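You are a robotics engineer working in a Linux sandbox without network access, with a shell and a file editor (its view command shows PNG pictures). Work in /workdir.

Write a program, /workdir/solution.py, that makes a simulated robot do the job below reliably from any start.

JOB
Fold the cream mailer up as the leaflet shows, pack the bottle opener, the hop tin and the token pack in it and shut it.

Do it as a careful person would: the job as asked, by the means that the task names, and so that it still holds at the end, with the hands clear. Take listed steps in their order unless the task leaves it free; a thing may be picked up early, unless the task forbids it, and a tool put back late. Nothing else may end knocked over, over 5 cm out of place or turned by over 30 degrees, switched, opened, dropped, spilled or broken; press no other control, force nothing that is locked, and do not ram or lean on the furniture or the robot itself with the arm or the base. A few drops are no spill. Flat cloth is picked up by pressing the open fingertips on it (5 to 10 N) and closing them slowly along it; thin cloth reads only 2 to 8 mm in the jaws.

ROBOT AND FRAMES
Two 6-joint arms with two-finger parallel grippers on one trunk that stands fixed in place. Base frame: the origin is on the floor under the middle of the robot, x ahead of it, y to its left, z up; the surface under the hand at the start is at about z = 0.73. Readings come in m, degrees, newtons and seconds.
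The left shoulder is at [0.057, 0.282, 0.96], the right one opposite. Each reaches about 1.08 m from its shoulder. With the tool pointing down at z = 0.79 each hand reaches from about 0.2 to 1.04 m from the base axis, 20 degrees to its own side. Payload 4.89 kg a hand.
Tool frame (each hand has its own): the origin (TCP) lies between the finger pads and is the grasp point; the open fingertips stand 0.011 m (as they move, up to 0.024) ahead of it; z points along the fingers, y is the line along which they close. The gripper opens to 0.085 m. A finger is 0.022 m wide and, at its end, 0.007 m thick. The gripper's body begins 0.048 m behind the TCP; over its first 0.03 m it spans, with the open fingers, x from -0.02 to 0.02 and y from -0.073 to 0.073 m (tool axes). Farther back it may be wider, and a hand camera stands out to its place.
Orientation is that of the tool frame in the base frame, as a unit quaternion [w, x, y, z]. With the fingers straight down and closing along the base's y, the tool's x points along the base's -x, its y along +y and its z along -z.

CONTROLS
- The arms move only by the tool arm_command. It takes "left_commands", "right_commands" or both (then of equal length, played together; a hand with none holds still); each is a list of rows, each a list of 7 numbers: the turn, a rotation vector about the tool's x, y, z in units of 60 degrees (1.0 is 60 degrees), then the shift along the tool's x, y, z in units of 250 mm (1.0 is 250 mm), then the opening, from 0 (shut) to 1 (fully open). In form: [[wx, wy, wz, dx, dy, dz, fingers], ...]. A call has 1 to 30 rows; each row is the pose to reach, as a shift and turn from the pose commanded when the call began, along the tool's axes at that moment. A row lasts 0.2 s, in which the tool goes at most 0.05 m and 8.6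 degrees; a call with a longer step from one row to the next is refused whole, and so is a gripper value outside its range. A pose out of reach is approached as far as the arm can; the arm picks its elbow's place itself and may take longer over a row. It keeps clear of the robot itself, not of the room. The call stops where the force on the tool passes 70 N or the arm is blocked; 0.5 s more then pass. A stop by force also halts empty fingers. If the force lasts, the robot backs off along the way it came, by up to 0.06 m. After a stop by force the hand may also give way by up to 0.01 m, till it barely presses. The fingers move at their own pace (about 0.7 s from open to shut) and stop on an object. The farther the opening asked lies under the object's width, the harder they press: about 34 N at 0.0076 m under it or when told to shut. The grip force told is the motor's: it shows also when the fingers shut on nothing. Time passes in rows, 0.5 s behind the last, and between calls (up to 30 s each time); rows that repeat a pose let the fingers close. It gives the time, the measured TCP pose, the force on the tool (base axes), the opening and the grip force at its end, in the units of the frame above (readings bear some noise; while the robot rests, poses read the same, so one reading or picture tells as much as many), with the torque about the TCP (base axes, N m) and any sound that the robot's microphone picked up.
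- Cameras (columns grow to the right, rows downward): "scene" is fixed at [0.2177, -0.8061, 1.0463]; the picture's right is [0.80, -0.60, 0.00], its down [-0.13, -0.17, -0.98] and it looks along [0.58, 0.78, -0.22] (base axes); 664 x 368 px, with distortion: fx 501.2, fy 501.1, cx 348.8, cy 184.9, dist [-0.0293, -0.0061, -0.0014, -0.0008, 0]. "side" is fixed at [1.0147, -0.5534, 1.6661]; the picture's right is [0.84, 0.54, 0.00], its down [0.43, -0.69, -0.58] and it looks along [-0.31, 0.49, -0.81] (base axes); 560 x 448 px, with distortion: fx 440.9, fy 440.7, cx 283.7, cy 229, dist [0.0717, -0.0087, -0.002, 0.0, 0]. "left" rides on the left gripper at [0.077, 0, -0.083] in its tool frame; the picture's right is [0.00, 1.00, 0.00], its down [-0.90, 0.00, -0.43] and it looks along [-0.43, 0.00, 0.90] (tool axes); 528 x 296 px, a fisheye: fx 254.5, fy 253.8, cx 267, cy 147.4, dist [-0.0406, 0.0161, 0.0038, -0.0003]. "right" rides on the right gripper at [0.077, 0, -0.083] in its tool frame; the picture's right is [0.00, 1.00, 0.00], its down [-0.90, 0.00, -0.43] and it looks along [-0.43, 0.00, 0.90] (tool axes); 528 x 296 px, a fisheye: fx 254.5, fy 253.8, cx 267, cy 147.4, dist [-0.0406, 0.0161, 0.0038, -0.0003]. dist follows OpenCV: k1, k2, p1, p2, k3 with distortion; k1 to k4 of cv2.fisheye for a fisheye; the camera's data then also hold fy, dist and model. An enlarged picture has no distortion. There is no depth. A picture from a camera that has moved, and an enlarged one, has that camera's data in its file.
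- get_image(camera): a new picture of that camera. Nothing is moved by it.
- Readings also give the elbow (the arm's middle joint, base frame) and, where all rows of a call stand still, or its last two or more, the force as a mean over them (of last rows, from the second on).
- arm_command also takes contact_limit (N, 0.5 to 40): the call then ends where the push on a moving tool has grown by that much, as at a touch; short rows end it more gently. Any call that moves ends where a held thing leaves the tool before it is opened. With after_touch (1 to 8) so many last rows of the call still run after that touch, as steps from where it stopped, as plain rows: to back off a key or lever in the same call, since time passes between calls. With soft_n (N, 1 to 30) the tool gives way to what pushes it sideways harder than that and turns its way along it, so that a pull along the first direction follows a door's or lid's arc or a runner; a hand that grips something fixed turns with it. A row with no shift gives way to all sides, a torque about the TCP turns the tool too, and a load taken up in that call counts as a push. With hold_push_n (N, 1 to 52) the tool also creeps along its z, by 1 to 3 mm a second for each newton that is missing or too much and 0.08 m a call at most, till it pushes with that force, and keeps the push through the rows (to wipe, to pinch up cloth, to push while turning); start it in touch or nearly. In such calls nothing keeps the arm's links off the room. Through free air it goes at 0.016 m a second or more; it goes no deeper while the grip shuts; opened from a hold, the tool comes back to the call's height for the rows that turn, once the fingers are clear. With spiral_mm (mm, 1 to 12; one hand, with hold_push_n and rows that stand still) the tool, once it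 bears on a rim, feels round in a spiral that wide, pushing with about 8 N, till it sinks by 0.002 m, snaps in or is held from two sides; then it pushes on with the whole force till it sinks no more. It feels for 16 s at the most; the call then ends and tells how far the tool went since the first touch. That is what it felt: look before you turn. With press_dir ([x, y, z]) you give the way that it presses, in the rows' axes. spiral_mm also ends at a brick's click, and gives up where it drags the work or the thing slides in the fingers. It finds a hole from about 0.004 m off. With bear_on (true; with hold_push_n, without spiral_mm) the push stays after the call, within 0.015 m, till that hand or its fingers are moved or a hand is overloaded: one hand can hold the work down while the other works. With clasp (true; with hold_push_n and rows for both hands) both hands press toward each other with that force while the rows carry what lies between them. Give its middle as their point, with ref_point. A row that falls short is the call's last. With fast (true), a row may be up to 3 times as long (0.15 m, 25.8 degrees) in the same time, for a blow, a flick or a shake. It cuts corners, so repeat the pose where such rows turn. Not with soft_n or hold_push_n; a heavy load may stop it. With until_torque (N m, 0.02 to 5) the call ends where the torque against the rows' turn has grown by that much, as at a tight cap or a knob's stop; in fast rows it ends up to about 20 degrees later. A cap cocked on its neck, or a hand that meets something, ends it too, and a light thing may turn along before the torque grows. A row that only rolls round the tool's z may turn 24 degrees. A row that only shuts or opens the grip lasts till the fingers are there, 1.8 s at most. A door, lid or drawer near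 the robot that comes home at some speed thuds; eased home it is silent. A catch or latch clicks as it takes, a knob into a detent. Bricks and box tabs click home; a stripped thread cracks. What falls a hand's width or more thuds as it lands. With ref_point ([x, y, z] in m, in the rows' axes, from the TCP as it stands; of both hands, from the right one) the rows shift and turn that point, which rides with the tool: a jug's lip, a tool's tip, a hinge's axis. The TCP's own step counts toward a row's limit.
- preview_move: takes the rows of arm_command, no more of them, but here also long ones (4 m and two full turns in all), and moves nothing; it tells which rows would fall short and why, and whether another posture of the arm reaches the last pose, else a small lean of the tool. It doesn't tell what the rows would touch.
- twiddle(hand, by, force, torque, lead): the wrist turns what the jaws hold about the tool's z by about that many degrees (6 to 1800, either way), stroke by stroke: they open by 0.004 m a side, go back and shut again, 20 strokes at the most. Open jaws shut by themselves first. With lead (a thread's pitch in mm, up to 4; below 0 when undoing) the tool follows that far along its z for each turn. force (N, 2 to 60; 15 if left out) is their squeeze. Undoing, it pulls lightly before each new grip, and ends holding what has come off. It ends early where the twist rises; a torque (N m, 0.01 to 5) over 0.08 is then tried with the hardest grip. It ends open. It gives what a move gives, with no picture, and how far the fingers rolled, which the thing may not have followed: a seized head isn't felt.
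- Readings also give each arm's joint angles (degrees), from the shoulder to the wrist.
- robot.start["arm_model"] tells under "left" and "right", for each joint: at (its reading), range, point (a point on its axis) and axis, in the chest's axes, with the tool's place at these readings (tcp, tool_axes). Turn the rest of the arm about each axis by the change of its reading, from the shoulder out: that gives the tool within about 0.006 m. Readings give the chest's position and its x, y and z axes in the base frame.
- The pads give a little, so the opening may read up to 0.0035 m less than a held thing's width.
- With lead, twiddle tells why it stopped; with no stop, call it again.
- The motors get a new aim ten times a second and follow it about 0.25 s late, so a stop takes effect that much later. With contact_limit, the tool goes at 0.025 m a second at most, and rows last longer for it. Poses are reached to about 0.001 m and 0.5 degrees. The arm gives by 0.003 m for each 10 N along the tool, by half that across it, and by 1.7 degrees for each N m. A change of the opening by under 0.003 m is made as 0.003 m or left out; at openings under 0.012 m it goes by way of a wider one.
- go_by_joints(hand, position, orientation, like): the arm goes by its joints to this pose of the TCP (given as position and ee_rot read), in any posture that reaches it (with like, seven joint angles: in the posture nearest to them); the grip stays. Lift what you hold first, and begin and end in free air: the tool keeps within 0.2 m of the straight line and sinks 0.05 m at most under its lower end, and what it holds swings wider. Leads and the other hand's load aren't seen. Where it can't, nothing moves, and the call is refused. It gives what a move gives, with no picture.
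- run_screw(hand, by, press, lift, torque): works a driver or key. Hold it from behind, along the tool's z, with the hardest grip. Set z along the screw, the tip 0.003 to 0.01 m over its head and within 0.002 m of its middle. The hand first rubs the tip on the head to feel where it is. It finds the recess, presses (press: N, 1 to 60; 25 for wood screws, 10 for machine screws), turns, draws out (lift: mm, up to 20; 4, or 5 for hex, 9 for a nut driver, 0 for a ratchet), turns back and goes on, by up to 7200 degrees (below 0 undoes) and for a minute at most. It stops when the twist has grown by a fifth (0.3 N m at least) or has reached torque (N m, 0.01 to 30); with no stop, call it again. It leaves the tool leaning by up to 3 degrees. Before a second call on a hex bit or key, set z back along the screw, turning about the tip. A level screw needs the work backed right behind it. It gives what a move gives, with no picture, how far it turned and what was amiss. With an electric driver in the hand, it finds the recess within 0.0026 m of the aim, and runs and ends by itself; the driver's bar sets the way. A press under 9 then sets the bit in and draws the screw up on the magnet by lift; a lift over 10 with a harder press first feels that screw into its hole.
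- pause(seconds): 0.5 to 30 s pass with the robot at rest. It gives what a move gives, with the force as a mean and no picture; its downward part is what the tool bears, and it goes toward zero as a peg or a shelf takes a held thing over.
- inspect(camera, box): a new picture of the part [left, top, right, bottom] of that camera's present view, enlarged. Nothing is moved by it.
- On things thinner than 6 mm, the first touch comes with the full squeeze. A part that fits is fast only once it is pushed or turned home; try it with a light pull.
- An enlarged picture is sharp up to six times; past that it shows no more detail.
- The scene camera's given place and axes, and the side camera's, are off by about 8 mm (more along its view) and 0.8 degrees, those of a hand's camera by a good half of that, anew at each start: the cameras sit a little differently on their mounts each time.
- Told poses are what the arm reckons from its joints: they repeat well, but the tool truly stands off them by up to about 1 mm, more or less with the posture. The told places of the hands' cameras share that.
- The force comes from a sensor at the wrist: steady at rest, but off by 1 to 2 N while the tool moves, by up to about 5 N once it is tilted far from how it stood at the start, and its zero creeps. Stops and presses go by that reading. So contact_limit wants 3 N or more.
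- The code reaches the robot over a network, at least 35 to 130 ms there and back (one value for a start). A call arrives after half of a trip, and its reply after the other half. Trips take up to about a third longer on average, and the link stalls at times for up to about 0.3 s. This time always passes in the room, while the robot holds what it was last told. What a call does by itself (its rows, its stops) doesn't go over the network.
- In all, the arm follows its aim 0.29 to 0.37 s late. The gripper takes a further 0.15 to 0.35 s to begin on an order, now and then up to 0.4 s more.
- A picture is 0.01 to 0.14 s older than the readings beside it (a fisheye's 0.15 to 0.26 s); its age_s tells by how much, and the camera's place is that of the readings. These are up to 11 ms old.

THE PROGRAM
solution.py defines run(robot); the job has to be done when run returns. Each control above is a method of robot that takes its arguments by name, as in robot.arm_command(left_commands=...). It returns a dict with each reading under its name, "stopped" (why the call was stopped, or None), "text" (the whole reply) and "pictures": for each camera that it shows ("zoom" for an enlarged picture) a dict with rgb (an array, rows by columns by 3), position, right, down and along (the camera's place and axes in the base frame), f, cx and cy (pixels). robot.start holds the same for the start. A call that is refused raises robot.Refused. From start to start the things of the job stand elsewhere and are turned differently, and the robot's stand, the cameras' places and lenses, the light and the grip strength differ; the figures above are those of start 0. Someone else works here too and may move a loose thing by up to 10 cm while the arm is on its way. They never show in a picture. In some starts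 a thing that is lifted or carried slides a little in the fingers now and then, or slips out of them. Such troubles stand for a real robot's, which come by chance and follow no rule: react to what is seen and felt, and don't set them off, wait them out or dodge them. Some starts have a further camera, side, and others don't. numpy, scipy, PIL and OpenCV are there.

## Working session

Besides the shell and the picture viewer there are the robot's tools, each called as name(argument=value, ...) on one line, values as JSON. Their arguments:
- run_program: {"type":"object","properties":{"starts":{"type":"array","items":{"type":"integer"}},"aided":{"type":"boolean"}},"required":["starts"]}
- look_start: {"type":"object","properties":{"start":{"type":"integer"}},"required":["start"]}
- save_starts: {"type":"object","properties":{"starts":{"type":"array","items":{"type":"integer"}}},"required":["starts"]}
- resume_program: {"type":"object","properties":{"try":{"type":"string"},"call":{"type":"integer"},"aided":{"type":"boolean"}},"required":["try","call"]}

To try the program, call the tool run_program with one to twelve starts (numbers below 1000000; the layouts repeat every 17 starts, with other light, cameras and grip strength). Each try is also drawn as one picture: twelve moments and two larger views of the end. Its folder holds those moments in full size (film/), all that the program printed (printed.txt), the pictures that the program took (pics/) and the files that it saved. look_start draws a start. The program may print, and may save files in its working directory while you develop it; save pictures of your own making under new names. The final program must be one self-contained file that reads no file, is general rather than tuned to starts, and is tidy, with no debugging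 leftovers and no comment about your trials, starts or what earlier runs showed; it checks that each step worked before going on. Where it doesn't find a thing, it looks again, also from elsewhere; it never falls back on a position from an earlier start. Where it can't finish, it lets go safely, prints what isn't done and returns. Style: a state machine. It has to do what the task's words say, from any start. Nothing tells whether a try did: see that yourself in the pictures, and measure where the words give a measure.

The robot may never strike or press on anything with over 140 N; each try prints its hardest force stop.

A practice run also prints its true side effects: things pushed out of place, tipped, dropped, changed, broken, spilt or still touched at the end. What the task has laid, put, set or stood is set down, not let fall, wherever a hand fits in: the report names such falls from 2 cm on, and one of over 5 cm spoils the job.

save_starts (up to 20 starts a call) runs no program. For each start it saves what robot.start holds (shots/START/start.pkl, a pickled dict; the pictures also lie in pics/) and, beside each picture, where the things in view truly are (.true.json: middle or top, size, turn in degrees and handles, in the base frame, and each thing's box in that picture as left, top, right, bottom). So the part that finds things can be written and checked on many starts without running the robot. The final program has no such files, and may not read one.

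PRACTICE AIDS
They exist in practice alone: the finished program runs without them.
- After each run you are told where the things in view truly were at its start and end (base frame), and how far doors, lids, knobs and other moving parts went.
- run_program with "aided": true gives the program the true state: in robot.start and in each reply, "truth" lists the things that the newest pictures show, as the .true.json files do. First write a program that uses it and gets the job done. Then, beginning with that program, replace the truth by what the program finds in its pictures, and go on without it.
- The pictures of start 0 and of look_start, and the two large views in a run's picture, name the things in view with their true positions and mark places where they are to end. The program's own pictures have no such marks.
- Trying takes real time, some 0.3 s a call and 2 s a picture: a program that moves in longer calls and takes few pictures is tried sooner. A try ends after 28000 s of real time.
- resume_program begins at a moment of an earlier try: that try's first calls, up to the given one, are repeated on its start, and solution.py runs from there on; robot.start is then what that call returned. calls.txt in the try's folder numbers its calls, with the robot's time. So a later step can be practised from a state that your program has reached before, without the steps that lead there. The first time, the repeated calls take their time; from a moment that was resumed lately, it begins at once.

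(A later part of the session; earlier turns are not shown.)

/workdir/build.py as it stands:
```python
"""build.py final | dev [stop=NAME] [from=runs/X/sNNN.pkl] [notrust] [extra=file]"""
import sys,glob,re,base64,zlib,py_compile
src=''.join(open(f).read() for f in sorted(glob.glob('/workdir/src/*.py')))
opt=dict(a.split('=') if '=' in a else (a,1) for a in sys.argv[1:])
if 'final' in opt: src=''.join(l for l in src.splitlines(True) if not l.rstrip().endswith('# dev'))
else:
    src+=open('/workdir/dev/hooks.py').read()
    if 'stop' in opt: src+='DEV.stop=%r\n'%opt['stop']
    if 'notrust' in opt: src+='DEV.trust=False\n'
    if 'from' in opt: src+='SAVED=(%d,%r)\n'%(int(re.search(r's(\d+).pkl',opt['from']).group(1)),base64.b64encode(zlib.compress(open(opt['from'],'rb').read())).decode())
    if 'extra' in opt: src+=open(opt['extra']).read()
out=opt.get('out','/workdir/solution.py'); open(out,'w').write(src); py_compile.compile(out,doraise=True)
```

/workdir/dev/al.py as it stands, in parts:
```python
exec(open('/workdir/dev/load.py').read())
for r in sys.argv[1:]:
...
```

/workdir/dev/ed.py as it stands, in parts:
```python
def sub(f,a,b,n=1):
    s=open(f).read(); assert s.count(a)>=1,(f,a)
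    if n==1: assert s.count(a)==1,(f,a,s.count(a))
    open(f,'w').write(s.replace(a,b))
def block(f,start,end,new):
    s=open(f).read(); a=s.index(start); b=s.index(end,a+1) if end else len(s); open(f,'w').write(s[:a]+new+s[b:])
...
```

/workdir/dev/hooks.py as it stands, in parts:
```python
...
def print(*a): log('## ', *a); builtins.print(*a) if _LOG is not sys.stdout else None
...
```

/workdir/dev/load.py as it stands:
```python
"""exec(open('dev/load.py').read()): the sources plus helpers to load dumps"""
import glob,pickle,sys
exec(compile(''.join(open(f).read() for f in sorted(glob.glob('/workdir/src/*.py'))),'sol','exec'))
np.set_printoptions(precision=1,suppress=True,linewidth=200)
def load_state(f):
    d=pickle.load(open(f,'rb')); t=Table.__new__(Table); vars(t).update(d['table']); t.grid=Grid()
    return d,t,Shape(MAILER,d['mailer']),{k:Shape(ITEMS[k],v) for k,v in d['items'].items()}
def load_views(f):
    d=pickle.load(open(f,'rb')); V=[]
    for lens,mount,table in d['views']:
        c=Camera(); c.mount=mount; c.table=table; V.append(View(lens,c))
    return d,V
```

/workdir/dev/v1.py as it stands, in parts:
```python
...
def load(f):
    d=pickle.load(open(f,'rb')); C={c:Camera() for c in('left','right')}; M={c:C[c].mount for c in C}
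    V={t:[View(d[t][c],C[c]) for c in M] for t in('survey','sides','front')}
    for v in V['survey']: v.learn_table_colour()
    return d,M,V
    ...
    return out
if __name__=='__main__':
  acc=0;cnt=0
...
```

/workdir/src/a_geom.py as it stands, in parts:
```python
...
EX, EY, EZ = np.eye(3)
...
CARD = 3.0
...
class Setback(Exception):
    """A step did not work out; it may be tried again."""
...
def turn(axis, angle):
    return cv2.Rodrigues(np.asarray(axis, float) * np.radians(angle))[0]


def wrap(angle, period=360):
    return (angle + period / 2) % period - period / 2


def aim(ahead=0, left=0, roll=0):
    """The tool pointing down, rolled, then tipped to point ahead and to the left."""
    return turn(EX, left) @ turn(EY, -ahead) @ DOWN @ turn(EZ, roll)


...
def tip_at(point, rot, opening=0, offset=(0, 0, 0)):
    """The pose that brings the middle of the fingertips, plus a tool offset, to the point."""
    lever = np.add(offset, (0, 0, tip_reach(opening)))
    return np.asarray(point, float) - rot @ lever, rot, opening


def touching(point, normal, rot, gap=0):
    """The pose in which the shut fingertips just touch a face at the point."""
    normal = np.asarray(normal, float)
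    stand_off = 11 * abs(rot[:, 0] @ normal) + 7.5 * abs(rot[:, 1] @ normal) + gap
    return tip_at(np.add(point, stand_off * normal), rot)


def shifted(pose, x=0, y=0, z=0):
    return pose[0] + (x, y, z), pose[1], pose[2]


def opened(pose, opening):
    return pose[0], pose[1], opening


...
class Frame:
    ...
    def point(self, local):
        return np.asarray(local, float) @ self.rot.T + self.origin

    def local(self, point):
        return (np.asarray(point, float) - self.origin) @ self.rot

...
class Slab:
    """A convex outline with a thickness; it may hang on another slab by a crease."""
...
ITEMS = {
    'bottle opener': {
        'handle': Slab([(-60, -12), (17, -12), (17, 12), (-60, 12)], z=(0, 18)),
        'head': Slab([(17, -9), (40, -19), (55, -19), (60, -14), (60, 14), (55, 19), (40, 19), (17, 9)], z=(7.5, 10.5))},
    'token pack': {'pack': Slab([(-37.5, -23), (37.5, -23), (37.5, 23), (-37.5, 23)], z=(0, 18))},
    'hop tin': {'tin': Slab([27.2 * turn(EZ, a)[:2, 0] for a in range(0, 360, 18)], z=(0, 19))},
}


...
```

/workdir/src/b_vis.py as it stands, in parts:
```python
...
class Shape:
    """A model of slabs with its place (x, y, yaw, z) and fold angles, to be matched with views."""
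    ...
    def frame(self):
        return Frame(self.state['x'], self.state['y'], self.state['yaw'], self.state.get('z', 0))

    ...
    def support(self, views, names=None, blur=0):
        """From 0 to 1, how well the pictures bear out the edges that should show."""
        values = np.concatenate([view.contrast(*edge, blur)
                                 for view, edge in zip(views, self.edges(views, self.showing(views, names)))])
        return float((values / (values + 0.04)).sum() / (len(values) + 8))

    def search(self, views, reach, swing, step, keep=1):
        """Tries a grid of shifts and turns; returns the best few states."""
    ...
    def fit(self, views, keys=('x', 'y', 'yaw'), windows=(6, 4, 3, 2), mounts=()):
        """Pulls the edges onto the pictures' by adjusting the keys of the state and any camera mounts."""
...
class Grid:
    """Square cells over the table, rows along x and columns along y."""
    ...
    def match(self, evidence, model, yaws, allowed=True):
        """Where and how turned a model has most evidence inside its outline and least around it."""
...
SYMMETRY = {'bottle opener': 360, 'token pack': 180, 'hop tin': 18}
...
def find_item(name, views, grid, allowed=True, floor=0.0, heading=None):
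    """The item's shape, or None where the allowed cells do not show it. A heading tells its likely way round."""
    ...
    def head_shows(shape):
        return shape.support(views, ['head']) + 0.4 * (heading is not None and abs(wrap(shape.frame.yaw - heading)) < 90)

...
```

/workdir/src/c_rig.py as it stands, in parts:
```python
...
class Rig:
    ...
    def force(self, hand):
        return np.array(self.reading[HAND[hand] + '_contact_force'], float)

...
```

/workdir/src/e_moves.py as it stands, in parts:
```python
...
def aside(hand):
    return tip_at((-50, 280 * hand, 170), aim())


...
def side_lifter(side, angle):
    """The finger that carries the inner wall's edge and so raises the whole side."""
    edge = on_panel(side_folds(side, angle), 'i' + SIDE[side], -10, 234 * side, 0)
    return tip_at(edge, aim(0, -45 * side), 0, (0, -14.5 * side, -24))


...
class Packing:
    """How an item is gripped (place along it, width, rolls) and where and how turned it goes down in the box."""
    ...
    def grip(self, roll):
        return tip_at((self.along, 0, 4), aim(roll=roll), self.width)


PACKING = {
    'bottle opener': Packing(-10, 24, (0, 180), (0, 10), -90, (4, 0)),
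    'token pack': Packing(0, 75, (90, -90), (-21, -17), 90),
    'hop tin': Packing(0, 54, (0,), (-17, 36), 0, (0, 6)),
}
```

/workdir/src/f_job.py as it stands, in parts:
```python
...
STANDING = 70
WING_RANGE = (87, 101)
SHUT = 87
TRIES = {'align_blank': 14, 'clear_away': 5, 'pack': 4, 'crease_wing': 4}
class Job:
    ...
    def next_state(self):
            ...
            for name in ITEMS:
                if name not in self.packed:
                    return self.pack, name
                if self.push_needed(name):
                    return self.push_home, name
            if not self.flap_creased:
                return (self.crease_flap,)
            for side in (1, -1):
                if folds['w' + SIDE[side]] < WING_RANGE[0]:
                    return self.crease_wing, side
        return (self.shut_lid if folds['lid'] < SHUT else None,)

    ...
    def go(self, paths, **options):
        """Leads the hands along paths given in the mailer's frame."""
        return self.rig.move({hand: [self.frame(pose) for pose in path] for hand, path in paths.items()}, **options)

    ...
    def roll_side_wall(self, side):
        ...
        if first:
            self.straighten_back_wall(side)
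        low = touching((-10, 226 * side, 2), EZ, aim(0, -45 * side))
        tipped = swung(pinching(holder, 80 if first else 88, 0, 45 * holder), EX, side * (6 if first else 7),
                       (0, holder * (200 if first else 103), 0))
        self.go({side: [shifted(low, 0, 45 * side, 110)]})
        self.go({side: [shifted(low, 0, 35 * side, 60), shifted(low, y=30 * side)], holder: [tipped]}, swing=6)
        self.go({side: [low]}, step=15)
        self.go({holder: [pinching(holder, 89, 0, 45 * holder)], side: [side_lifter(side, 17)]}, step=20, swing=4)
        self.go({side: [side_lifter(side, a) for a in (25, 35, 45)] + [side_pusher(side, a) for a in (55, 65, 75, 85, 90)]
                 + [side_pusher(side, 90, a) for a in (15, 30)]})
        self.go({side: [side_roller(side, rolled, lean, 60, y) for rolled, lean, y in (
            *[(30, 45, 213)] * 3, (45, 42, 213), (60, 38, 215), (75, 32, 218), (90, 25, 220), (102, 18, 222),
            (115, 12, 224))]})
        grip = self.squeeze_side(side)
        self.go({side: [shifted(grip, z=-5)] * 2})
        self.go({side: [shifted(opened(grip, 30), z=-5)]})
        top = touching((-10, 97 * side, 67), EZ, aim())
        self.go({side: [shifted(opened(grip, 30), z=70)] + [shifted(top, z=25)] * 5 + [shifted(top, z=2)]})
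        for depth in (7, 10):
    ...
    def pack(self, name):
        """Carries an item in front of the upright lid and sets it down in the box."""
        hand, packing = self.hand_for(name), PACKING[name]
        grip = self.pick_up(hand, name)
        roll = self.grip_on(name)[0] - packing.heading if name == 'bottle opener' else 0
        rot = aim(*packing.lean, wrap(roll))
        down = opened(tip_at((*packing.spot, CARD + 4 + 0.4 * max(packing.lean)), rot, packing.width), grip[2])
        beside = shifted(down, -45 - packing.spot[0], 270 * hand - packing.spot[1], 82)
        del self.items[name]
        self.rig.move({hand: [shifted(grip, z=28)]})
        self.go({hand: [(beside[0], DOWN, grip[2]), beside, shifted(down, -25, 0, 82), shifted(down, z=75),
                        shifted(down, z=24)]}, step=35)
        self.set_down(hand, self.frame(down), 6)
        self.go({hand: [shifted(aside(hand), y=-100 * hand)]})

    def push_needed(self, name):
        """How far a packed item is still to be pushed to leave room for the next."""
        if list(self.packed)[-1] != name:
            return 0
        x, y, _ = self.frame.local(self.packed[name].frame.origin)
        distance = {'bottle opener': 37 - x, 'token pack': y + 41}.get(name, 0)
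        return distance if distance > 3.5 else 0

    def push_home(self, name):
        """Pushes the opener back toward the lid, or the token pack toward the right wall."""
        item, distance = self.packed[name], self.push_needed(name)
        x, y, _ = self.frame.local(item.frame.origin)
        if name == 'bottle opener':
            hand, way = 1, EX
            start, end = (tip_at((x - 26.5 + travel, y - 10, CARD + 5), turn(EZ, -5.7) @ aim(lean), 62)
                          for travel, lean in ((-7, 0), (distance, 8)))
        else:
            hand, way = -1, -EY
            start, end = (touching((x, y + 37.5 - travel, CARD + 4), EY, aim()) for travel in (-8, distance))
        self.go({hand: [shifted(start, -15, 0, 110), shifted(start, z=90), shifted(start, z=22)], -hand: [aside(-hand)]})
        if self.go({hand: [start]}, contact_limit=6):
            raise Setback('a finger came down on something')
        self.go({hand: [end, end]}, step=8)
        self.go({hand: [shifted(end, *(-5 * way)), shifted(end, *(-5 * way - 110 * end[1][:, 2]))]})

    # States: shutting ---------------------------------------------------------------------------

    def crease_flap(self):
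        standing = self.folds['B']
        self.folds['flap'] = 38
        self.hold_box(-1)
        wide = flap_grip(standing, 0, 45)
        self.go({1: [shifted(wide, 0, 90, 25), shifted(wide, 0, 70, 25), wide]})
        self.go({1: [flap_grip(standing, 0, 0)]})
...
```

```bash
cd /workdir && cat > dev/it.py <<'EOF'
"""replay item dumps: errors of find_item"""
exec(open('/workdir/dev/load.py').read())
import time
from multiprocessing import Pool
def one(f):
    d,V=load_views(f); n=d['name']; t=d['T'].get(n)
    if t is None: return None
    low,cell,shape=d['grid']; g=Grid(low,low+np.array(shape)*cell-1,cell); t0=time.process_time()
    it=find_item(n,V,g,d['allowed'],d['floor'],PACKING[n].heading if d['floor'] else None)
    if it is None: return f,n,d['floor'],None,0,0
    e=np.array([it.state['x']-t['centre'][0]*1000-.5,it.state['y']-t['centre'][1]*1000-.5,wrap(it.state['yaw']-t['yaw'],SYMMETRY[n])*(n!='hop tin')])
    return f,n,d['floor'],e,it.score[1][0],time.process_time()-t0
if __name__=='__main__':
    cv2.setNumThreads(1)
    fs=[f for p in sys.argv[1:] for f in sorted(glob.glob('/workdir/runs/%s/v*item_*.pkl'%p))]
    R=[r for r in Pool(6).map(one,fs) if r]
    for n in ITEMS:
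        for fl in (0,CARD):
            rr=[r for r in R if r[1]==n and r[2]==fl]; E=np.array([r[3] for r in rr if r[3] is not None])
            print(n,fl,len(rr),'none',len(rr)-len(E),'mean',E.mean(0),'p90',np.percentile(abs(E),90,axis=0),'max',abs(E).max(0),'bad',(abs(E).max(1)>5).sum(),'t %.1f'%np.mean([r[5] for r in rr]))
            print('   ',' '.join('%s:%s'%(r[0][14:].replace('_start','_').split('_item')[0],'None' if r[3] is None else str(r[3].round())+'%.2f'%r[4]) for r in rr if r[3] is None or abs(r[3]).max()>5)[:700])
EOF
nproc; time python3 dev/it.py '034*' '030*'
```

```text
2
bottle opener 0 33 none 0 mean [-0.  -0.8 -0.1] p90 [1.5 2.5 0.5] max [2.3 3.1 0.6] bad 0 t 0.1
    
bottle opener 3.0 138 none 5 mean [-1.8 -1.8 -1.9] p90 [6.7 3.7 8.7] max [ 9.1  5.1 10.9] bad 25 t 0.1
    034_205/v225:[ -8.  -2. -10.]0.43 034_205/v249:[ -8.  -3. -10.]0.43 034_207/v258:[-8. -2. -8.]0.46 034_207/v273:[-7. -3. -9.]0.49 034_207/v286:[-8. -3. -9.]0.46 034_207/v298:[-8. -2. -9.]0.46 034_207/v310:[-8. -2. -9.]0.44 034_212/v343:[ -7.  -3. -11.]0.46 034_216/v267:[-7. -4. -9.]0.48 034_216/v319:[-5. -2. -6.]0.49 034_217/v245:[ -8.  -1. -10.]0.47 034_217/v285:[-9.  2. -9.]0.44 034_219/v166:[-6.  1.  2.]0.42 034_219/v173:[-6. -3.  3.]0.42 034_219/v180:[-6. -2.  3.]0.43 034_220/v214:[-6. -2. -9.]0.46 034_220/v229:[-7. -2. -9.]0.46 034_220/v254:None 034_220/v267:[-7. -3. -9.]0.45 030_191/v228:None 030_191/v235:None 030_192/v210:[ 0. -5. -1.]0.53 030_193/v224:None 030_193/v281:[-7. -4. -8.]0
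token pack 0 46 none 0 mean [-0.4 -0.2 -0.2] p90 [2.  1.8 1.5] max [3.6 2.7 2.2] bad 0 t 0.1
    
token pack 3.0 97 none 4 mean [-0.9 -0.9  0.2] p90 [2.6 2.7 1.6] max [3.6 3.3 3.6] bad 0 t 0.1
    030_187/v206:None 030_187/v222:None 030_187/v238:None 030_187/v254:None
hop tin 0 20 none 0 mean [-0.  -0.6  0. ] p90 [3.1 3.3 0. ] max [3.9 3.7 0. ] bad 0 t 0.0
    
hop tin 3.0 62 none 0 mean [ 0.1 -0.6  0. ] p90 [1.8 1.8 0. ] max [3.8 2.7 0. ] bad 0 t 0.0
    
real	0m24.057s
user	0m43.657s
sys	0m1.943s
```

```bash
cd /workdir && cat > /tmp/e.py <<'EOF'
exec(open('/workdir/dev/ed.py').read())
block(B,"    def head_shows(shape):","        if shape.support(views, list(body)) > 0.42:",'''    def merit(shape):
        likely = heading is not None and abs(wrap(shape.frame.yaw - heading)) < 90
        return shape.support(views, list(body)) + shape.support(views, ['head']) + 0.4 * likely

    for _ in range(3):
        score, state = grid.match(evidence, body, range(0, SYMMETRY[name], 10), allowed)
        if score < 0.28:
            return None
        guesses = [Shape(model, dict(state, z=floor))]
        if 'head' in model:
            x, y, _ = guesses[0].frame.point((-43, 0, 0))
            guesses.append(Shape(model, dict(x=x, y=y, z=floor, yaw=state['yaw'] + 180)))
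        shape = max((Shape(model, start).fit(views, keys, (4, 3, 2)) for guess in guesses
                     for start in guess.search(views, 9, 10 * ('yaw' in keys), 2, 7)), key=merit)
        shape.score = score, [round(shape.support(views, list(body)), 2)]  # dev
''')
EOF
cat dev/ed.py; python3 /tmp/e.py; sed -n '/^def find_item/,/^class Table/p' src/b_vis.py; time python3 dev/it.py '034*' '030*'
```

```text
def sub(f,a,b,n=1):
    s=open(f).read(); assert s.count(a)>=1,(f,a)
    if n==1: assert s.count(a)==1,(f,a,s.count(a))
    open(f,'w').write(s.replace(a,b))
def block(f,start,end,new):
    s=open(f).read(); a=s.index(start); b=s.index(end,a+1) if end else len(s); open(f,'w').write(s[:a]+new+s[b:])
A,B,C,D,E,F=['/workdir/src/'+x for x in ('a_geom.py','b_vis.py','c_rig.py','d_plan.py','e_moves.py','f_job.py')]
def find_item(name, views, grid, allowed=True, floor=0.0, heading=None):
    """The item's shape, or None where the allowed cells do not show it. A heading tells its likely way round."""
    model = ITEMS[name]
    body = {key: slab for key, slab in model.items() if key != 'head'}
    evidence = grid.evidence(views, floor + 16, LOOKS_LIKE[name])
    keys = ('x', 'y') if name == 'hop tin' else ('x', 'y', 'yaw')

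    def merit(shape):
        likely = heading is not None and abs(wrap(shape.frame.yaw - heading)) < 90
        return shape.support(views, list(body)) + shape.support(views, ['head']) + 0.4 * likely

    for _ in range(3):
        score, state = grid.match(evidence, body, range(0, SYMMETRY[name], 10), allowed)
        if score < 0.28:
            return None
        guesses = [Shape(model, dict(state, z=floor))]
        if 'head' in model:
            x, y, _ = guesses[0].frame.point((-43, 0, 0))
            guesses.append(Shape(model, dict(x=x, y=y, z=floor, yaw=state['yaw'] + 180)))
        shape = max((Shape(model, start).fit(views, keys, (4, 3, 2)) for guess in guesses
                     for start in guess.search(views, 9, 10 * ('yaw' in keys), 2, 7)), key=merit)
        shape.score = score, [round(shape.support(views, list(body)), 2)]  # dev
        if shape.support(views, list(body)) > 0.42:
            return shape
        allowed = allowed & (np.hypot(grid.x - state['x'], grid.y - state['y']) > 70)
    return None


class Table:
bottle opener 0 33 none 0 mean [-0.  -0.8 -0.1] p90 [1.5 2.5 0.5] max [2.3 3.1 0.7] bad 0 t 0.2
    
bottle opener 3.0 138 none 0 mean [-0.6 -1.7 -0.9] p90 [2.1 3.3 1.9] max [6.9 4.7 9.1] bad 1 t 0.3
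    030_194/v235:[-7. -4. -9.]0.50
token pack 0 46 none 0 mean [-0.4 -0.2 -0.1] p90 [2.  1.7 1. ] max [3.6 2.7 2.3] bad 0 t 0.1
    
token pack 3.0 97 none 4 mean [-0.8 -1.   0.2] p90 [2.4 2.5 1.6] max [3.7 3.3 4.9] bad 0 t 0.1
    030_187/v206:None 030_187/v222:None 030_187/v238:None 030_187/v254:None
hop tin 0 20 none 0 mean [ 0.6 -0.6  0. ] p90 [2.2 2.5 0. ] max [2.4 3.5 0. ] bad 0 t 0.0
    
hop tin 3.0 62 none 0 mean [-0.  -0.6  0. ] p90 [1.7 1.8 0. ] max [3.5 2.5 0. ] bad 0 t 0.0
    
real	0m35.610s
user	1m7.396s
sys	0m1.562s
```

```bash
cd /workdir && grep -E "===|##|item" runs/030_start187/log.txt | sed -n '14,60p' | cut -c1-170; python3 - <<'EOF'
exec(open('/workdir/dev/load.py').read())
d,V=load_views(glob.glob('/workdir/runs/030_start187/v206_item_pack.pkl')[0]); print(d['T']['token pack'], d['truth']['x'], d['truth']['y'])
cv2.imwrite('/tmp/p.png',np.hstack([v.lens['rgb'] for v in V])[...,::-1])
EOF
```

```text
=== 151 roll_side_wall (-1,)
=== 176 pack ('bottle opener',)
   item bottle opener err [-1.6  0.3 -0.2] 0.43 [0.59, 0.0, 0.65]  
   item bottle opener err [-2.5  3.7  0.7] 0.84 [0.52, np.float64(0.33), np.float64(0.9)] [ 0.4 -1.3 12. ] yaw -89 tilt 0
=== 192 push_home ('bottle opener',)
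   item bottle opener err [ 0.2 -1.  -1.4] 0.63 [0.54, np.float64(0.38), np.float64(0.77)] [37.4 -1.4 12. ] yaw -90 tilt 0
=== 199 pack ('token pack',)
   item token pack None
##  pack ['token pack']: it is no longer there
   item bottle opener err [ 0.2 -0.7 -1.6] 0.65 [0.54, np.float64(0.38), np.float64(0.79)] [37.3 -1.2 12. ] yaw -89 tilt 0
   item token pack None
=== 206 search_for ('token pack',)
   item token pack err [-0.9  4.4  0.2] 0.66 [0.61]  
   item bottle opener err [ 0.3 -1.  -1.8] 0.64 [0.53, np.float64(0.39), np.float64(0.77)] [36.8 -1.4 12. ] yaw -89 tilt 0
=== 215 pack ('token pack',)
   item token pack None
##  pack ['token pack']: it is no longer there
   item bottle opener err [ 0.4 -0.9 -1.3] 0.64 [0.55, np.float64(0.39), np.float64(0.79)] [36.6 -1.2 12. ] yaw -89 tilt 0
   item token pack None
=== 222 search_for ('token pack',)
   item token pack err [-0.4  3.9  0.3] 0.69 [0.64]  
   item bottle opener err [ 0.5 -1.  -1.9] 0.63 [0.51, np.float64(0.38), np.float64(0.77)] [37.1 -1.3 12. ] yaw -89 tilt 0
=== 231 pack ('token pack',)
   item token pack None
##  pack ['token pack']: it is no longer there
   item bottle opener err [ 0.3 -0.7 -1.2] 0.62 [0.57, np.float64(0.38), np.float64(0.79)] [37.7 -1.1 12. ] yaw -89 tilt 0
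   item token pack None
=== 238 search_for ('token pack',)
   item token pack err [-0.3  3.9 -0.2] 0.75 [0.68]  
   item bottle opener err [ 0.5 -1.1 -1.7] 0.63 [0.54, np.float64(0.38), np.float64(0.76)] [37.5 -1.2 12. ] yaw -89 tilt 0
=== 247 pack ('token pack',)
   item token pack None
##  pack ['token pack']: it is no longer there
   item bottle opener err [ 0.4 -0.9 -1.8] 0.65 [0.53, np.float64(0.38), np.float64(0.78)] [38.  -1.4 12. ] yaw -89 tilt 0
   item token pack None
=== 254 search_for ('token pack',)
##  Not done: packing the token pack, packing the hop tin, shutting the lid
{'name': 'token pack', 'centre': [0.735, -0.421, 0.739], 'size': [0.075, 0.046, 0.018], 'yaw': 179.0, 'tilt': 0, 'foot_top_z': [0.73, 0.748], 'n': 206} 619.5 -82.5
```

View /tmp/p.png

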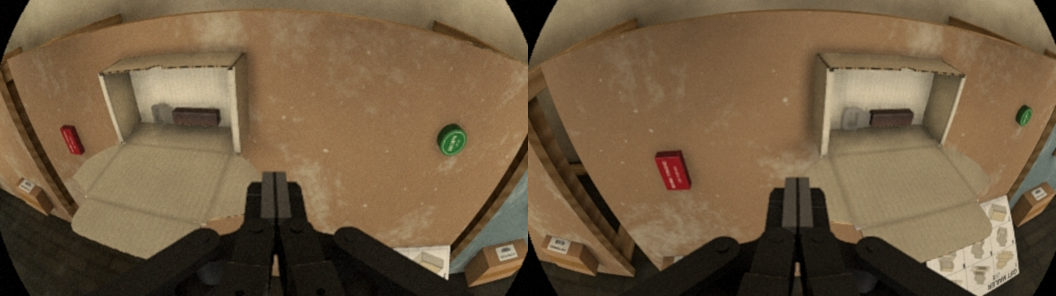

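```bash
cd /workdir && awk '/roll_side_wall \(1/{c++} c==1' runs/034_start216/log.txt | head -36 | cut -c1-150; for r in runs/034* runs/030*; do echo -n "${r:5} "; grep -E "roll_side_wall:" $r/log.txt | awk '{print $3}' | sort | uniq | head -0; grep -E -A2 "roll_side_wall:$(grep -m1 -E 'roll_side_wall:' $r/log.txt | sed -E 's/.*wall:([0-9]+).*/\1/') " $r/log.txt | awk -F'|' 'NR%4==2||NR%4==3{printf "%s|%s ;", $3, substr($4,1,22)}'; echo; done | cut -c1-220
```

```text
=== 141 roll_side_wall (1,)
142 t275 pinch:1238 |  | 557,-73,1,0 t0 | L-1,0,0 R0,0,0 o0.0/41.8 
143 t277 pinch:1239 |  | 558,-73,2,0 t0 | L-1,0,0 R0,0,0 o0.0/2.9 
144 t278 slide_box:1247 | F=88 | 558,-73,1,0 t0 | L-1,0,0 R-1,0,0 o0.0/2.9 
145 t281 straighten_back_wall:1333 | B=91 | 558,-73,2,0 t0 | L0,0,-1 R0,0,0 o0.0/2.9 
146 t282 straighten_back_wall:1334 |  | 558,-73,2,0 t0 | L0,0,-1 R-1,0,0 o0.0/2.9 
147 t284 roll_side_wall:1288 | B=89 | 558,-73,2,0 t0 | L0,-1,-1 R0,0,0 o0.0/2.9 
148 t285 roll_side_wall:1289 | F=76 B=88 | 560,-79,5,-1 t4 | L0,0,0 R0,0,0 o0.0/2.9 
149 t286 roll_side_wall:1290 | F=79 oL=-2 iL=-0 | 560,-80,8,-1 t1 | L0,1,0 R0,-1,0 o0.0/2.9 
150 t287 roll_side_wall:1291 | F=88 oL=1 | 560,-74,2,-1 t0 | L0,0,-1 R-1,-5,21 o0.0/3.2 
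151 t290 roll_side_wall:1292 |  | 561,-73,2,-1 t0 | L0,0,-1 R-1,-4,22 o0.0/3.2 
152 t293 roll_side_wall:1294 |  | 561,-73,2,-1 t0 | L0,0,0 R-1,-4,20 o60.5/3.2 
153 t294 squeeze_side:1319 | eFL=85 | 561,-73,2,-1 t0 | L0,0,0 R-1,-5,21 o46.4/3.2 
154 t295 squeeze_side:1319 |  | 561,-73,2,-1 t0 | L0,0,0 R0,-2,19 o36.4/3.2 
155 t296 squeeze_side:1319 |  | 561,-73,2,-1 t0 | L0,0,0 R-1,-1,21 o23.8/3.2 
156 t298 squeeze_side:1319 |  | 561,-73,2,-1 t0 | L0,0,0 R0,-1,20 o10.4/3.2 
157 t299 squeeze_side:1322 | eFL=89 | 561,-73,2,-1 t0 | L-1,0,0 R-1,-2,20 o2.9/3.2 
158 t300 roll_side_wall:1298 |  | 561,-73,2,-1 t0 | L-1,1,9 R1,-2,18 o2.9/3.2 
159 t302 roll_side_wall:1299 | eFL=83 | 561,-73,2,-1 t0 | L0,0,0 R0,-3,17 o29.9/3.2 
160 t304 roll_side_wall:1301 |  | 560,-73,2,0 t0 | L0,0,0 R0,-2,18 o0.0/3.2 
161 t306 roll_side_wall:1303 |  | 560,-73,2,0 t0 | L0,0,0 R-1,-1,19 o0.0/3.2 
162 t307 roll_side_wall:1303 |  | 560,-73,2,0 t0 | L0,0,0 R-1,-1,19 o0.0/3.2 
##  roll_side_wall [1]: the tabs did not click home
163 t309 retreat:1093 | F=85 | 560,-73,1,0 t0 | L0,0,0 R0,0,0 o0.0/16.9 
164 t310 retreat:1102 |  | 560,-73,1,0 t0 | L0,0,0 R0,0,0 o0.0/16.9 
165 t314 look:1047 |  | 560,-73,1,0 t0 | L0,0,0 R0,0,0 o0.0/0.0 
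TRACK 0.52 (1.3s)  err -0.6 0.2 -0.1 F=85+0 B=86+0 oL=1+86 tL=0+106 iL=-0+96
034_start205  616,-2,19,0 t7 | L0,-2,0 R0,0,0 o0.0/2 ; 616,-2,20,0 t7 | L0,-1,-1 R0,0,0 o0.0/ ; 617,1,15,0 t7 | L0,0,-1 R0,0,1 o2.6/0 ; 617,1,15,0 t7 | L0,0,0 R0,0,0 o2.6/0. ;
034_start207  554,-45,19,0 t7 | L0,0,0 R0,-1,-1 o0.0/ ; 554,-45,19,0 t7 | L0,0,0 R0,0,0 o0.0/2. ; 554,-41,15,0 t7 | L0,0,0 R0,0,-2 o2.9/0 ; 554,-42,15,0 t7 | L0,0,0 R-1,-1,-2 o2.9 ;
034_start212  559,-89,19,0 t7 | L0,0,0 R0,0,0 o0.0/2. ; 559,-89,19,0 t7 | L0,0,0 R0,0,0 o0.0/2. ; 560,-87,15,0 t7 | L0,-1,0 R1,3,0 o2.7/0 ; 560,-87,15,0 t7 | L0,-1,0 R1,3,0 o2.7/0 ;
034_start213  557,-6,19,0 t7 | L1,-2,0 R1,0,0 o0.0/2 ; 556,-6,19,0 t7 | L1,-2,0 R1,0,0 o0.0/2 ; 559,-3,15,0 t7 | L0,0,0 R0,0,0 o2.7/0. ; 558,-3,15,0 t7 | L0,0,0 R0,0,0 o2.7/0. ;
034_start214  556,-72,19,0 t7 | L0,-1,0 R0,0,0 o0.0/2 ; 556,-72,19,0 t7 | L0,0,1 R0,0,0 o0.0/2. ; 556,-69,15,0 t7 | L0,-1,1 R1,-2,0 o2.7/ ; 556,-69,15,0 t7 | L0,-1,1 R1,-2,-1 o2.7 ;
034_start216  560,-79,5,-1 t4 | L0,0,0 R0,0,0 o0.0/2. ; 560,-80,8,-1 t1 | L0,1,0 R0,-1,0 o0.0/2 ; 561,-74,18,0 t7 | L0,0,0 R0,0,0 o0.0/2. ; 561,-74,18,0 t7 | L0,0,-1 R0,0,0 o0.0/2 ; 561,-70,15,0 t7 | L0,0,-1 R0,-1,0 o2.9
034_start217  566,3,19,0 t7 | L0,1,2 R0,0,0 o0.0/2. ; 566,3,19,0 t7 | L0,1,2 R0,0,0 o0.0/2. ; 567,6,14,0 t7 | L0,0,0 R0,0,1 o2.8/0. ; 567,5,14,0 t7 | L0,0,0 R1,-1,0 o2.8/0 ;
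034_start218  619,-61,19,0 t7 | L-1,2,2 R-1,0,-1 o0.0 ; 619,-61,19,0 t7 | L-1,2,1 R0,0,-1 o0.0/ ; 621,-59,15,0 t7 | L0,0,0 R-3,1,0 o2.9/0 ; 621,-59,15,0 t7 | L0,0,0 R-2,0,0 o2.9/0 ;
034_start219  563,5,19,0 t7 | L2,0,1 R0,0,0 o0.0/2. ; 563,5,19,0 t7 | L2,0,0 R0,0,0 o0.0/2. ; 566,8,15,0 t7 | L0,0,0 R0,-1,-1 o2.9/ ; 566,8,15,0 t7 | L0,0,0 R-1,-1,-2 o2.9 ;
034_start220  616,-2,19,0 t7 | L0,0,1 R0,0,0 o0.0/3. ; 616,-2,19,0 t7 | L0,0,0 R0,0,0 o0.0/3. ; 618,1,15,0 t7 | L0,0,0 R0,0,0 o3.0/0. ; 618,1,15,0 t7 | L0,0,0 R0,0,0 o3.0/0. ;
030_start187  617,-86,18,0 t7 | L-1,0,0 R0,0,-1 o0.0/ ; 617,-85,19,0 t7 | L-1,0,0 R0,0,-1 o0.0/ ; 619,-82,16,0 t7 | L0,-1,0 R-1,-3,-1 o2. ; 619,-82,16,0 t7 | L0,0,0 R-1,-3,-2 o2.9 ;
030_start189  666,-18,18,0 t7 | L-1,0,0 R0,0,0 o0.0/2 ; 666,-18,18,0 t7 | L-1,0,0 R0,0,0 o0.0/2 ; 667,-16,15,0 t7 | L0,0,0 R0,0,0 o2.7/0. ; 667,-17,15,0 t7 | L0,0,0 R0,0,0 o2.7/0. ;
030_start191  667,1,19,0 t7 | L2,-1,1 R0,0,0 o0.0/2 ; 668,1,19,0 t7 | L2,0,1 R0,0,0 o0.0/2. ; 669,4,14,0 t7 | L0,0,0 R1,0,0 o2.9/0. ; 669,4,14,0 t7 | L0,0,0 R1,0,0 o2.9/0. ;
030_start192  565,-36,18,0 t7 | L0,1,1 R0,0,0 o0.0/2. ; 565,-36,18,0 t7 | L0,1,1 R0,0,0 o0.0/2. ; 564,-33,14,0 t7 | L0,0,0 R0,-1,0 o2.9/0 ; 564,-34,14,0 t7 | L0,0,0 R0,-1,0 o2.9/0 ;
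030_start193  568,-5,19,0 t7 | L-1,0,0 R0,0,0 o0.0/2 ; 568,-4,19,0 t7 | L-1,0,0 R0,0,0 o0.0/2 ; 567,-2,15,0 t7 | L-1,0,0 R0,0,0 o2.8/0 ; 567,-2,15,0 t7 | L0,0,0 R0,0,-1 o2.8/0 ;
030_start194  616,5,19,0 t7 | L0,-1,0 R0,1,0 o0.0/2 ; 615,5,19,0 t7 | L0,-1,-1 R0,0,0 o0.0/ ; 617,7,15,0 t7 | L0,0,0 R0,0,0 o2.9/0. ; 617,7,15,0 t7 | L0,0,0 R0,0,0 o2.9/0. ;
030_start196 
030_start198  614,-2,19,1 t7 | L-1,0,-1 R0,0,0 o0.0/ ; 614,-2,19,1 t7 | L-1,0,0 R0,0,0 o0.0/2 ; 614,0,15,0 t7 | L0,0,0 R0,0,0 o2.8/0. ; 614,0,15,0 t7 | L0,0,-1 R0,0,0 o2.8/0 ;
```

```bash
cd /workdir && for r in runs/034*; do echo -n "${r:5} "; grep -E "=== .*(pack|push_home|crease_flap)|item (token pack|hop tin).*\] yaw" $r/log.txt | sed -E "s/=== [0-9]+ /\n/; s/ +item (token|hop) (pack|tin) err \[([^]]*)\].*\] \[([^]]*)\] yaw ([-0-9]+).*/\2[\4]\5/; s/ 12\.[0-9 ]*\]/]/" | tr '\n' ' ' | sed -E "s/ +/ /g; s/\('bottle opener',\)/O/g; s/\('token pack',\)/P/g; s/\('hop tin',\)/T/g" | sed -E 's/crease_flap.*//' ; echo; done; echo; for r in runs/034* runs/030*; do grep -E "roll_side_wall:" $r/log.txt | grep -E "o[LR]=(1[0-9]|2[0-5])" | awk -F'|' '{printf "%s;", substr($4,1,22)}'; done
```

```text
034_start205  clear_away P pack O push_home O pack P pack[-21.2 -15.5 ]-89 push_home P pack[-21.6 -45. ]-91 pack T pack[-22.3 -47.5 ]-91 tin[-18.4 34.5 ]-57 
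034_start207  clear_away P pack O push_home O pack P pack[-20.8 -16.7 ]-89 push_home P pack[-21.9 -45.8 ]-91 pack T pack[-21.6 -47.4 ]-91 tin[-15.5 35.6 ]58 
034_start212  clear_away P search_for P clear_away P pack O push_home O pack P pack[-21.9 -16.8 ]-88 push_home P pack[-23.8 -45.8 ]-91 pack T pack[-23.6 -46.8 ]-91 tin[-18. 35.2 ]-61 
034_start213  clear_away P pack O push_home O pack P pack[-19.3 -16.7 ]89 push_home P pack[-19.4 -46.2 ]89 pack T pack[-19.6 -45.9 ]89 tin[-19.6 36.1 ]-135 
034_start214  clear_away P pack O push_home O pack P pack[-21.6 -16.9 ]90 push_home P pack[-22.7 -46. ]88 pack T pack[-22.7 -48. ]87 tin[-18.6 35. ]99 
034_start216  clear_away P pack O push_home O pack P pack[-19. -15.3 ]-90 push_home P pack[-20.1 -46.3 ]-91 pack T pack[-20. -46.3 ]-91 tin[-16.8 35.6 ]11 
034_start217  pack O push_home O pack P pack[-20.9 -16.1 ]-89 push_home P pack[-21.2 -46.2 ]-91 pack T pack[-20.8 -47.4 ]-90 tin[-12.9 34.6 ]-6 
034_start218  pack O push_home O pack P pack[-21.4 -15.7 ]-90 push_home P pack[-22.4 -44.6 ]-91 pack T pack[-22.5 -44.6 ]-91 pack T pack[-22.5 -46.8 ]-91 tin[-16.2 35.2 ]-125 
034_start219  pack O push_home O push_home O push_home O push_home O 
034_start220  clear_away P pack O push_home O pack P pack[-19.5 -17.3 ]89 push_home P pack[-20.6 -46.4 ]88 pack T pack[-20.5 -47.4 ]88 tin[-19.3 35.6 ]-120 

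 L0,0,-1 R0,-1,0 o0.0/; L0,0,0 R0,0,0 o2.6/0.; L-1,1,-1 R0,0,0 o0.0/; L0,0,0 R0,-1,-3 o2.9/; L0,0,0 R0,-1,1 o0.0/3; L0,0,0 R0,3,-1 o3.2/0; L0,-1,0 R0,-1,1 o0.0/; L0,1,0 R1,0,0 o2.7/0.; L0,0,0 R0,0,0 o0.0/2.; L0,0,1 R1,-2,-2 o2.7/; L0,0,-2 R0,-1,0 o0.0/; L0,0,0 R0,-1,0 o2.9/0; L0,2,1 R0,-1,1 o0.0/2; L0,1,0 R0,-2,0 o2.8/0; L-1,3,0 R0,-1,0 o0.0/; L0,0,0 R-3,0,-1 o2.9/; L2,0,0 R0,0,2 o0.0/2.; L0,1,0 R-1,-1,-2 o2.9; L0,1,0 R0,-1,0 o0.0/3; L0,1,0 R-1,-1,0 o3.0/; L0,0,-1 R0,0,1 o0.0/2; L0,0,0 R-1,-4,-2 o2.9; L-1,0,-1 R0,0,0 o0.0/; L0,1,0 R0,0,-1 o2.7/0; L2,0,0 R0,0,0 o0.0/2.; L0,1,0 R0,-1,0 o3.2/0; L0,2,1 R0,-1,0 o0.0/2; L0,1,0 R0,-2,-1 o2.9/; L-1,1,0 R0,0,1 o0.0/2; L0,1,0 R1,0,-1 o2.8/0; L0,0,-1 R0,0,1 o0.0/2; L0,1,0 R0,0,0 o2.9/0.; L0,1,-1 R0,-1,1 o0.0/; L0,1,0 R0,0,0 o2.8/0.;
```

```bash
cd /workdir && cat > /tmp/e.py <<'EOF'
exec(open('/workdir/dev/ed.py').read())
sub(A,"""    'token pack': {'pack': Slab([(-37.5, -23), (37.5, -23), (37.5, 23), (-37.5, 23)], z=(0, 18))},
    'hop tin': {'tin': Slab([27.2 * turn(EZ, a)[:2, 0] for a in range(0, 360, 18)], z=(0, 19))},
""","""    'hop tin': {'tin': Slab([27.2 * turn(EZ, a)[:2, 0] for a in range(0, 360, 18)], z=(0, 19))},
    'token pack': {'pack': Slab([(-37.5, -23), (37.5, -23), (37.5, 23), (-37.5, 23)], z=(0, 18))},
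""")
sub(E,"""    'token pack': Packing(0, 75, (90, -90), (-21, -17), 90),
    'hop tin': Packing(0, 54, (0,), (-17, 36), 0, (0, 6)),
""","""    'hop tin': Packing(0, 54, (0,), (-17, 34), 0, (0, 4)),
    'token pack': Packing(0, 75, (90, -90), (-20, -27), 90, (0, -6)),
""")
sub(F,"""        down = opened(tip_at((*packing.spot, CARD + 4 + 0.4 * max(packing.lean)), rot, packing.width), grip[2])
""","""        height = CARD + 4 + packing.width / 2 * abs(rot[2, 1])
        down = opened(tip_at((*packing.spot, height), rot, packing.width), grip[2])
""")
block(F,"    def push_needed(self, name):","    # States: shutting",'''    def push_needed(self, name):
        """How far the item packed last is still to be pushed to leave room for the next."""
        if list(self.packed)[-1] != name or self.tries[self.push_home, name] >= 2:
            return 0
        x, y, _ = self.frame.local(self.packed[name].frame.origin)
        distance = {'bottle opener': 37 - x, 'hop tin': 58 - y}.get(name, 0)
        return distance if distance > 3.5 else 0

    def push_home(self, name):
        """Pushes the opener back toward the lid, or the tin toward the left wall."""
        item, distance = self.packed[name], self.push_needed(name)
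        x, y, _ = self.frame.local(item.frame.origin)
        if name == 'bottle opener':
            way = EX
            start, end = (tip_at((x - 26.5 + travel, y - 10, CARD + 5), turn(EZ, -5.7) @ aim(lean), 62)
                          for travel, lean in ((-7, 0), (distance, 8)))
        else:
            way = EY
            start, end = (touching((x, y - 27 + travel, CARD + 4), -EY, aim(), 4.5) for travel in (-6, distance))
        self.go({1: [shifted(start, -15, 0, 110), shifted(start, z=90), shifted(start, z=22)], -1: [aside(-1)]})
        if self.go({1: [start]}, contact_limit=6):
            raise Setback('a finger came down on something')
        self.go({1: [end, end]}, step=8)
        self.go({1: [shifted(end, *(-5 * way)), shifted(end, *(-5 * way - 110 * end[1][:, 2]))]})

''')
sub(F,"WING_RANGE = (87, 101)\n","CREASED = 87\n")
sub(F,"WING_RANGE[0]","CREASED")
sub(F,"""step=20, swing=4)
        self.go({side: [side_lifter(side, a) for a in (25""","""step=20, swing=4)
        if self.rig.force(holder)[2] > 12:
            raise Setback('the front wall slid in the jaws')
        self.go({side: [side_lifter(side, a) for a in (25""")
EOF
python3 /tmp/e.py; grep -E "=== .*pack \('token" runs/034_start{205,217,213,207}/log.txt; python3 build.py dev notrust from=runs/034_start217/$(grep -m1 -E "=== .*pack \('token" runs/034_start217/log.txt | awk '{printf "s%03d.pkl",$2}')
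```

```text
runs/034_start205/log.txt:=== 175 pack ('token pack',)
runs/034_start217/log.txt:=== 223 pack ('token pack',)
runs/034_start213/log.txt:=== 175 pack ('token pack',)
runs/034_start207/log.txt:=== 236 pack ('token pack',)
```

resume_program(try="034_start217", call=223, aided=true)

```text
start 217: the program ran to its end; ended at 584 s after 96 calls; force stops 0; side effects: none; picture: runs/039_start217/film.png
truly, at the start (base frame, m): cream mailer middle [0.636, -0.07, 0.731], turned -73.0 degrees; bottle opener middle [0.554, 0.347, 0.739], turned 25.0 degrees; cream mailer inside top [0.64, -0.069, 0.733], turned -73.0 degrees; hop tin middle [0.781, 0.19, 0.739], turned -6.0 degrees; token pack middle [0.689, -0.385, 0.739], turned -135.0 degrees; cream mailer right inner wall middle [0.694, -0.266, 0.731], turned to 0.0 degrees (shut 90.0, open 0.0); cream mailer right wall top middle [0.685, -0.233, 0.731], turned to 0.0 degrees (shut 90.0, open 0.0); cream mailer left inner wall middle [0.578, 0.126, 0.731], turned to 0.0 degrees (shut 90.0, open 0.0); cream mailer right outer wall middle [0.675, -0.199, 0.731], turned to 0.0 degrees (shut 90.0, open 0.0); cream mailer left wall top middle [0.588, 0.093, 0.731], turned to 0.0 degrees (shut 90.0, open 0.0); cream mailer right front ear middle [0.585, -0.218, 0.731], turned to -0.0 degrees (shut 90.0, open 0.0); cream mailer left back ear middle [0.688, 0.078, 0.731], turned to 0.0 degrees (shut 90.0, open 0.0); cream mailer left outer wall middle [0.598, 0.059, 0.731], turned to 0.0 degrees (shut 90.0, open 0.0); cream mailer right back ear middle [0.76, -0.166, 0.731], turned to 0.0 degrees (shut 90.0, open 0.0); cream mailer left lid wing middle [0.781, 0.094, 0.731], turned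 to 0.0 degrees (shut 90.0, open 0.0); cream mailer left front ear middle [0.512, 0.026, 0.731], turned to -0.0 degrees (shut 90.0, open 0.0)
truly, at the end (base frame, m): cream mailer middle [0.561, 0.005, 0.731], turned -89.0 degrees; bottle opener middle [0.599, 0.006, 0.742], turned -90.0 degrees; cream mailer inside top [0.565, 0.005, 0.733], turned -89.0 degrees; hop tin middle [0.544, 0.063, 0.742], turned -7.0 degrees; token pack middle [0.542, -0.022, 0.742], turned -89.0 degrees; cream mailer left wall top middle [0.559, 0.105, 0.795], turned to 86.9 degrees (shut 90.0, open 0.0); cream mailer right wall top middle [0.562, -0.095, 0.795], turned to 87.1 degrees (shut 90.0, open 0.0); cream mailer right front ear middle [0.527, -0.096, 0.762], turned to 89.5 degrees (shut 90.0, open 0.0); cream mailer left front ear middle [0.525, 0.105, 0.762], turned to 89.5 degrees (shut 90.0, open 0.0); cream mailer left lid wing middle [0.56, 0.096, 0.769], turned to 91.2 degrees (shut 90.0, open 0.0); cream mailer right lid wing middle [0.562, -0.086, 0.769], turned to 92.6 degrees (shut 90.0, open 0.0); cream mailer right outer wall middle [0.562, -0.099, 0.763], turned to 89.6 degrees (shut 90.0, open 0.0); cream mailer left outer wall middle [0.559, 0.108, 0.763], turned to 89.6 degrees (shut 90.0, open 0.0); cream mailer right inner wall middle [0.562, -0.091, 0.764], turned to 92.2 degrees (shut 90.0, open 0.0); cream mailer left inner wall middle [0.56, 0.101, 0.764], turned to 92.4 degrees (shut 90.0, open 0.0); cream mailer left back ear middle [0.593, 0.105, 0.761], turned to 89.6 degrees (shut 90.0, open 0.0)
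truly, parts that move: cream mailer right inner wall turns from 90 (shut) to 0 (open) degrees: 0 at the start, -0.1 to 109.4 on the way, 92.2 at the end; cream mailer right wall top turns from 90 (shut) to 0 (open) degrees: 0 at the start, 0 to 99.5 on the way, 87.1 at the end; cream mailer left inner wall turns from 90 (shut) to 0 (open) degrees: 0 at the start, 0 to 106.9 on the way, 92.4 at the end; cream mailer right outer wall turns from 90 (shut) to 0 (open) degrees: 0 at the start, 0 to 90.4 on the way, 89.6 at the end; cream mailer left wall top turns from 90 (shut) to 0 (open) degrees: 0 at the start, -0.3 to 97 on the way, 86.9 at the end; cream mailer right front ear turns from 90 (shut) to 0 (open) degrees: -0 at the start, -11.1 to 148.1 on the way, 89.5 at the end; cream mailer left back ear turns from 90 (shut) to 0 (open) degrees: 0 at the start, -50.2 to 143.5 on the way, 89.6 at the end; cream mailer left outer wall turns from 90 (shut) to 0 (open) degrees: 0 at the start, -0.1 to 90.4 on the way, 89.6 at the end
The mailer is folded, packed and shut.
```

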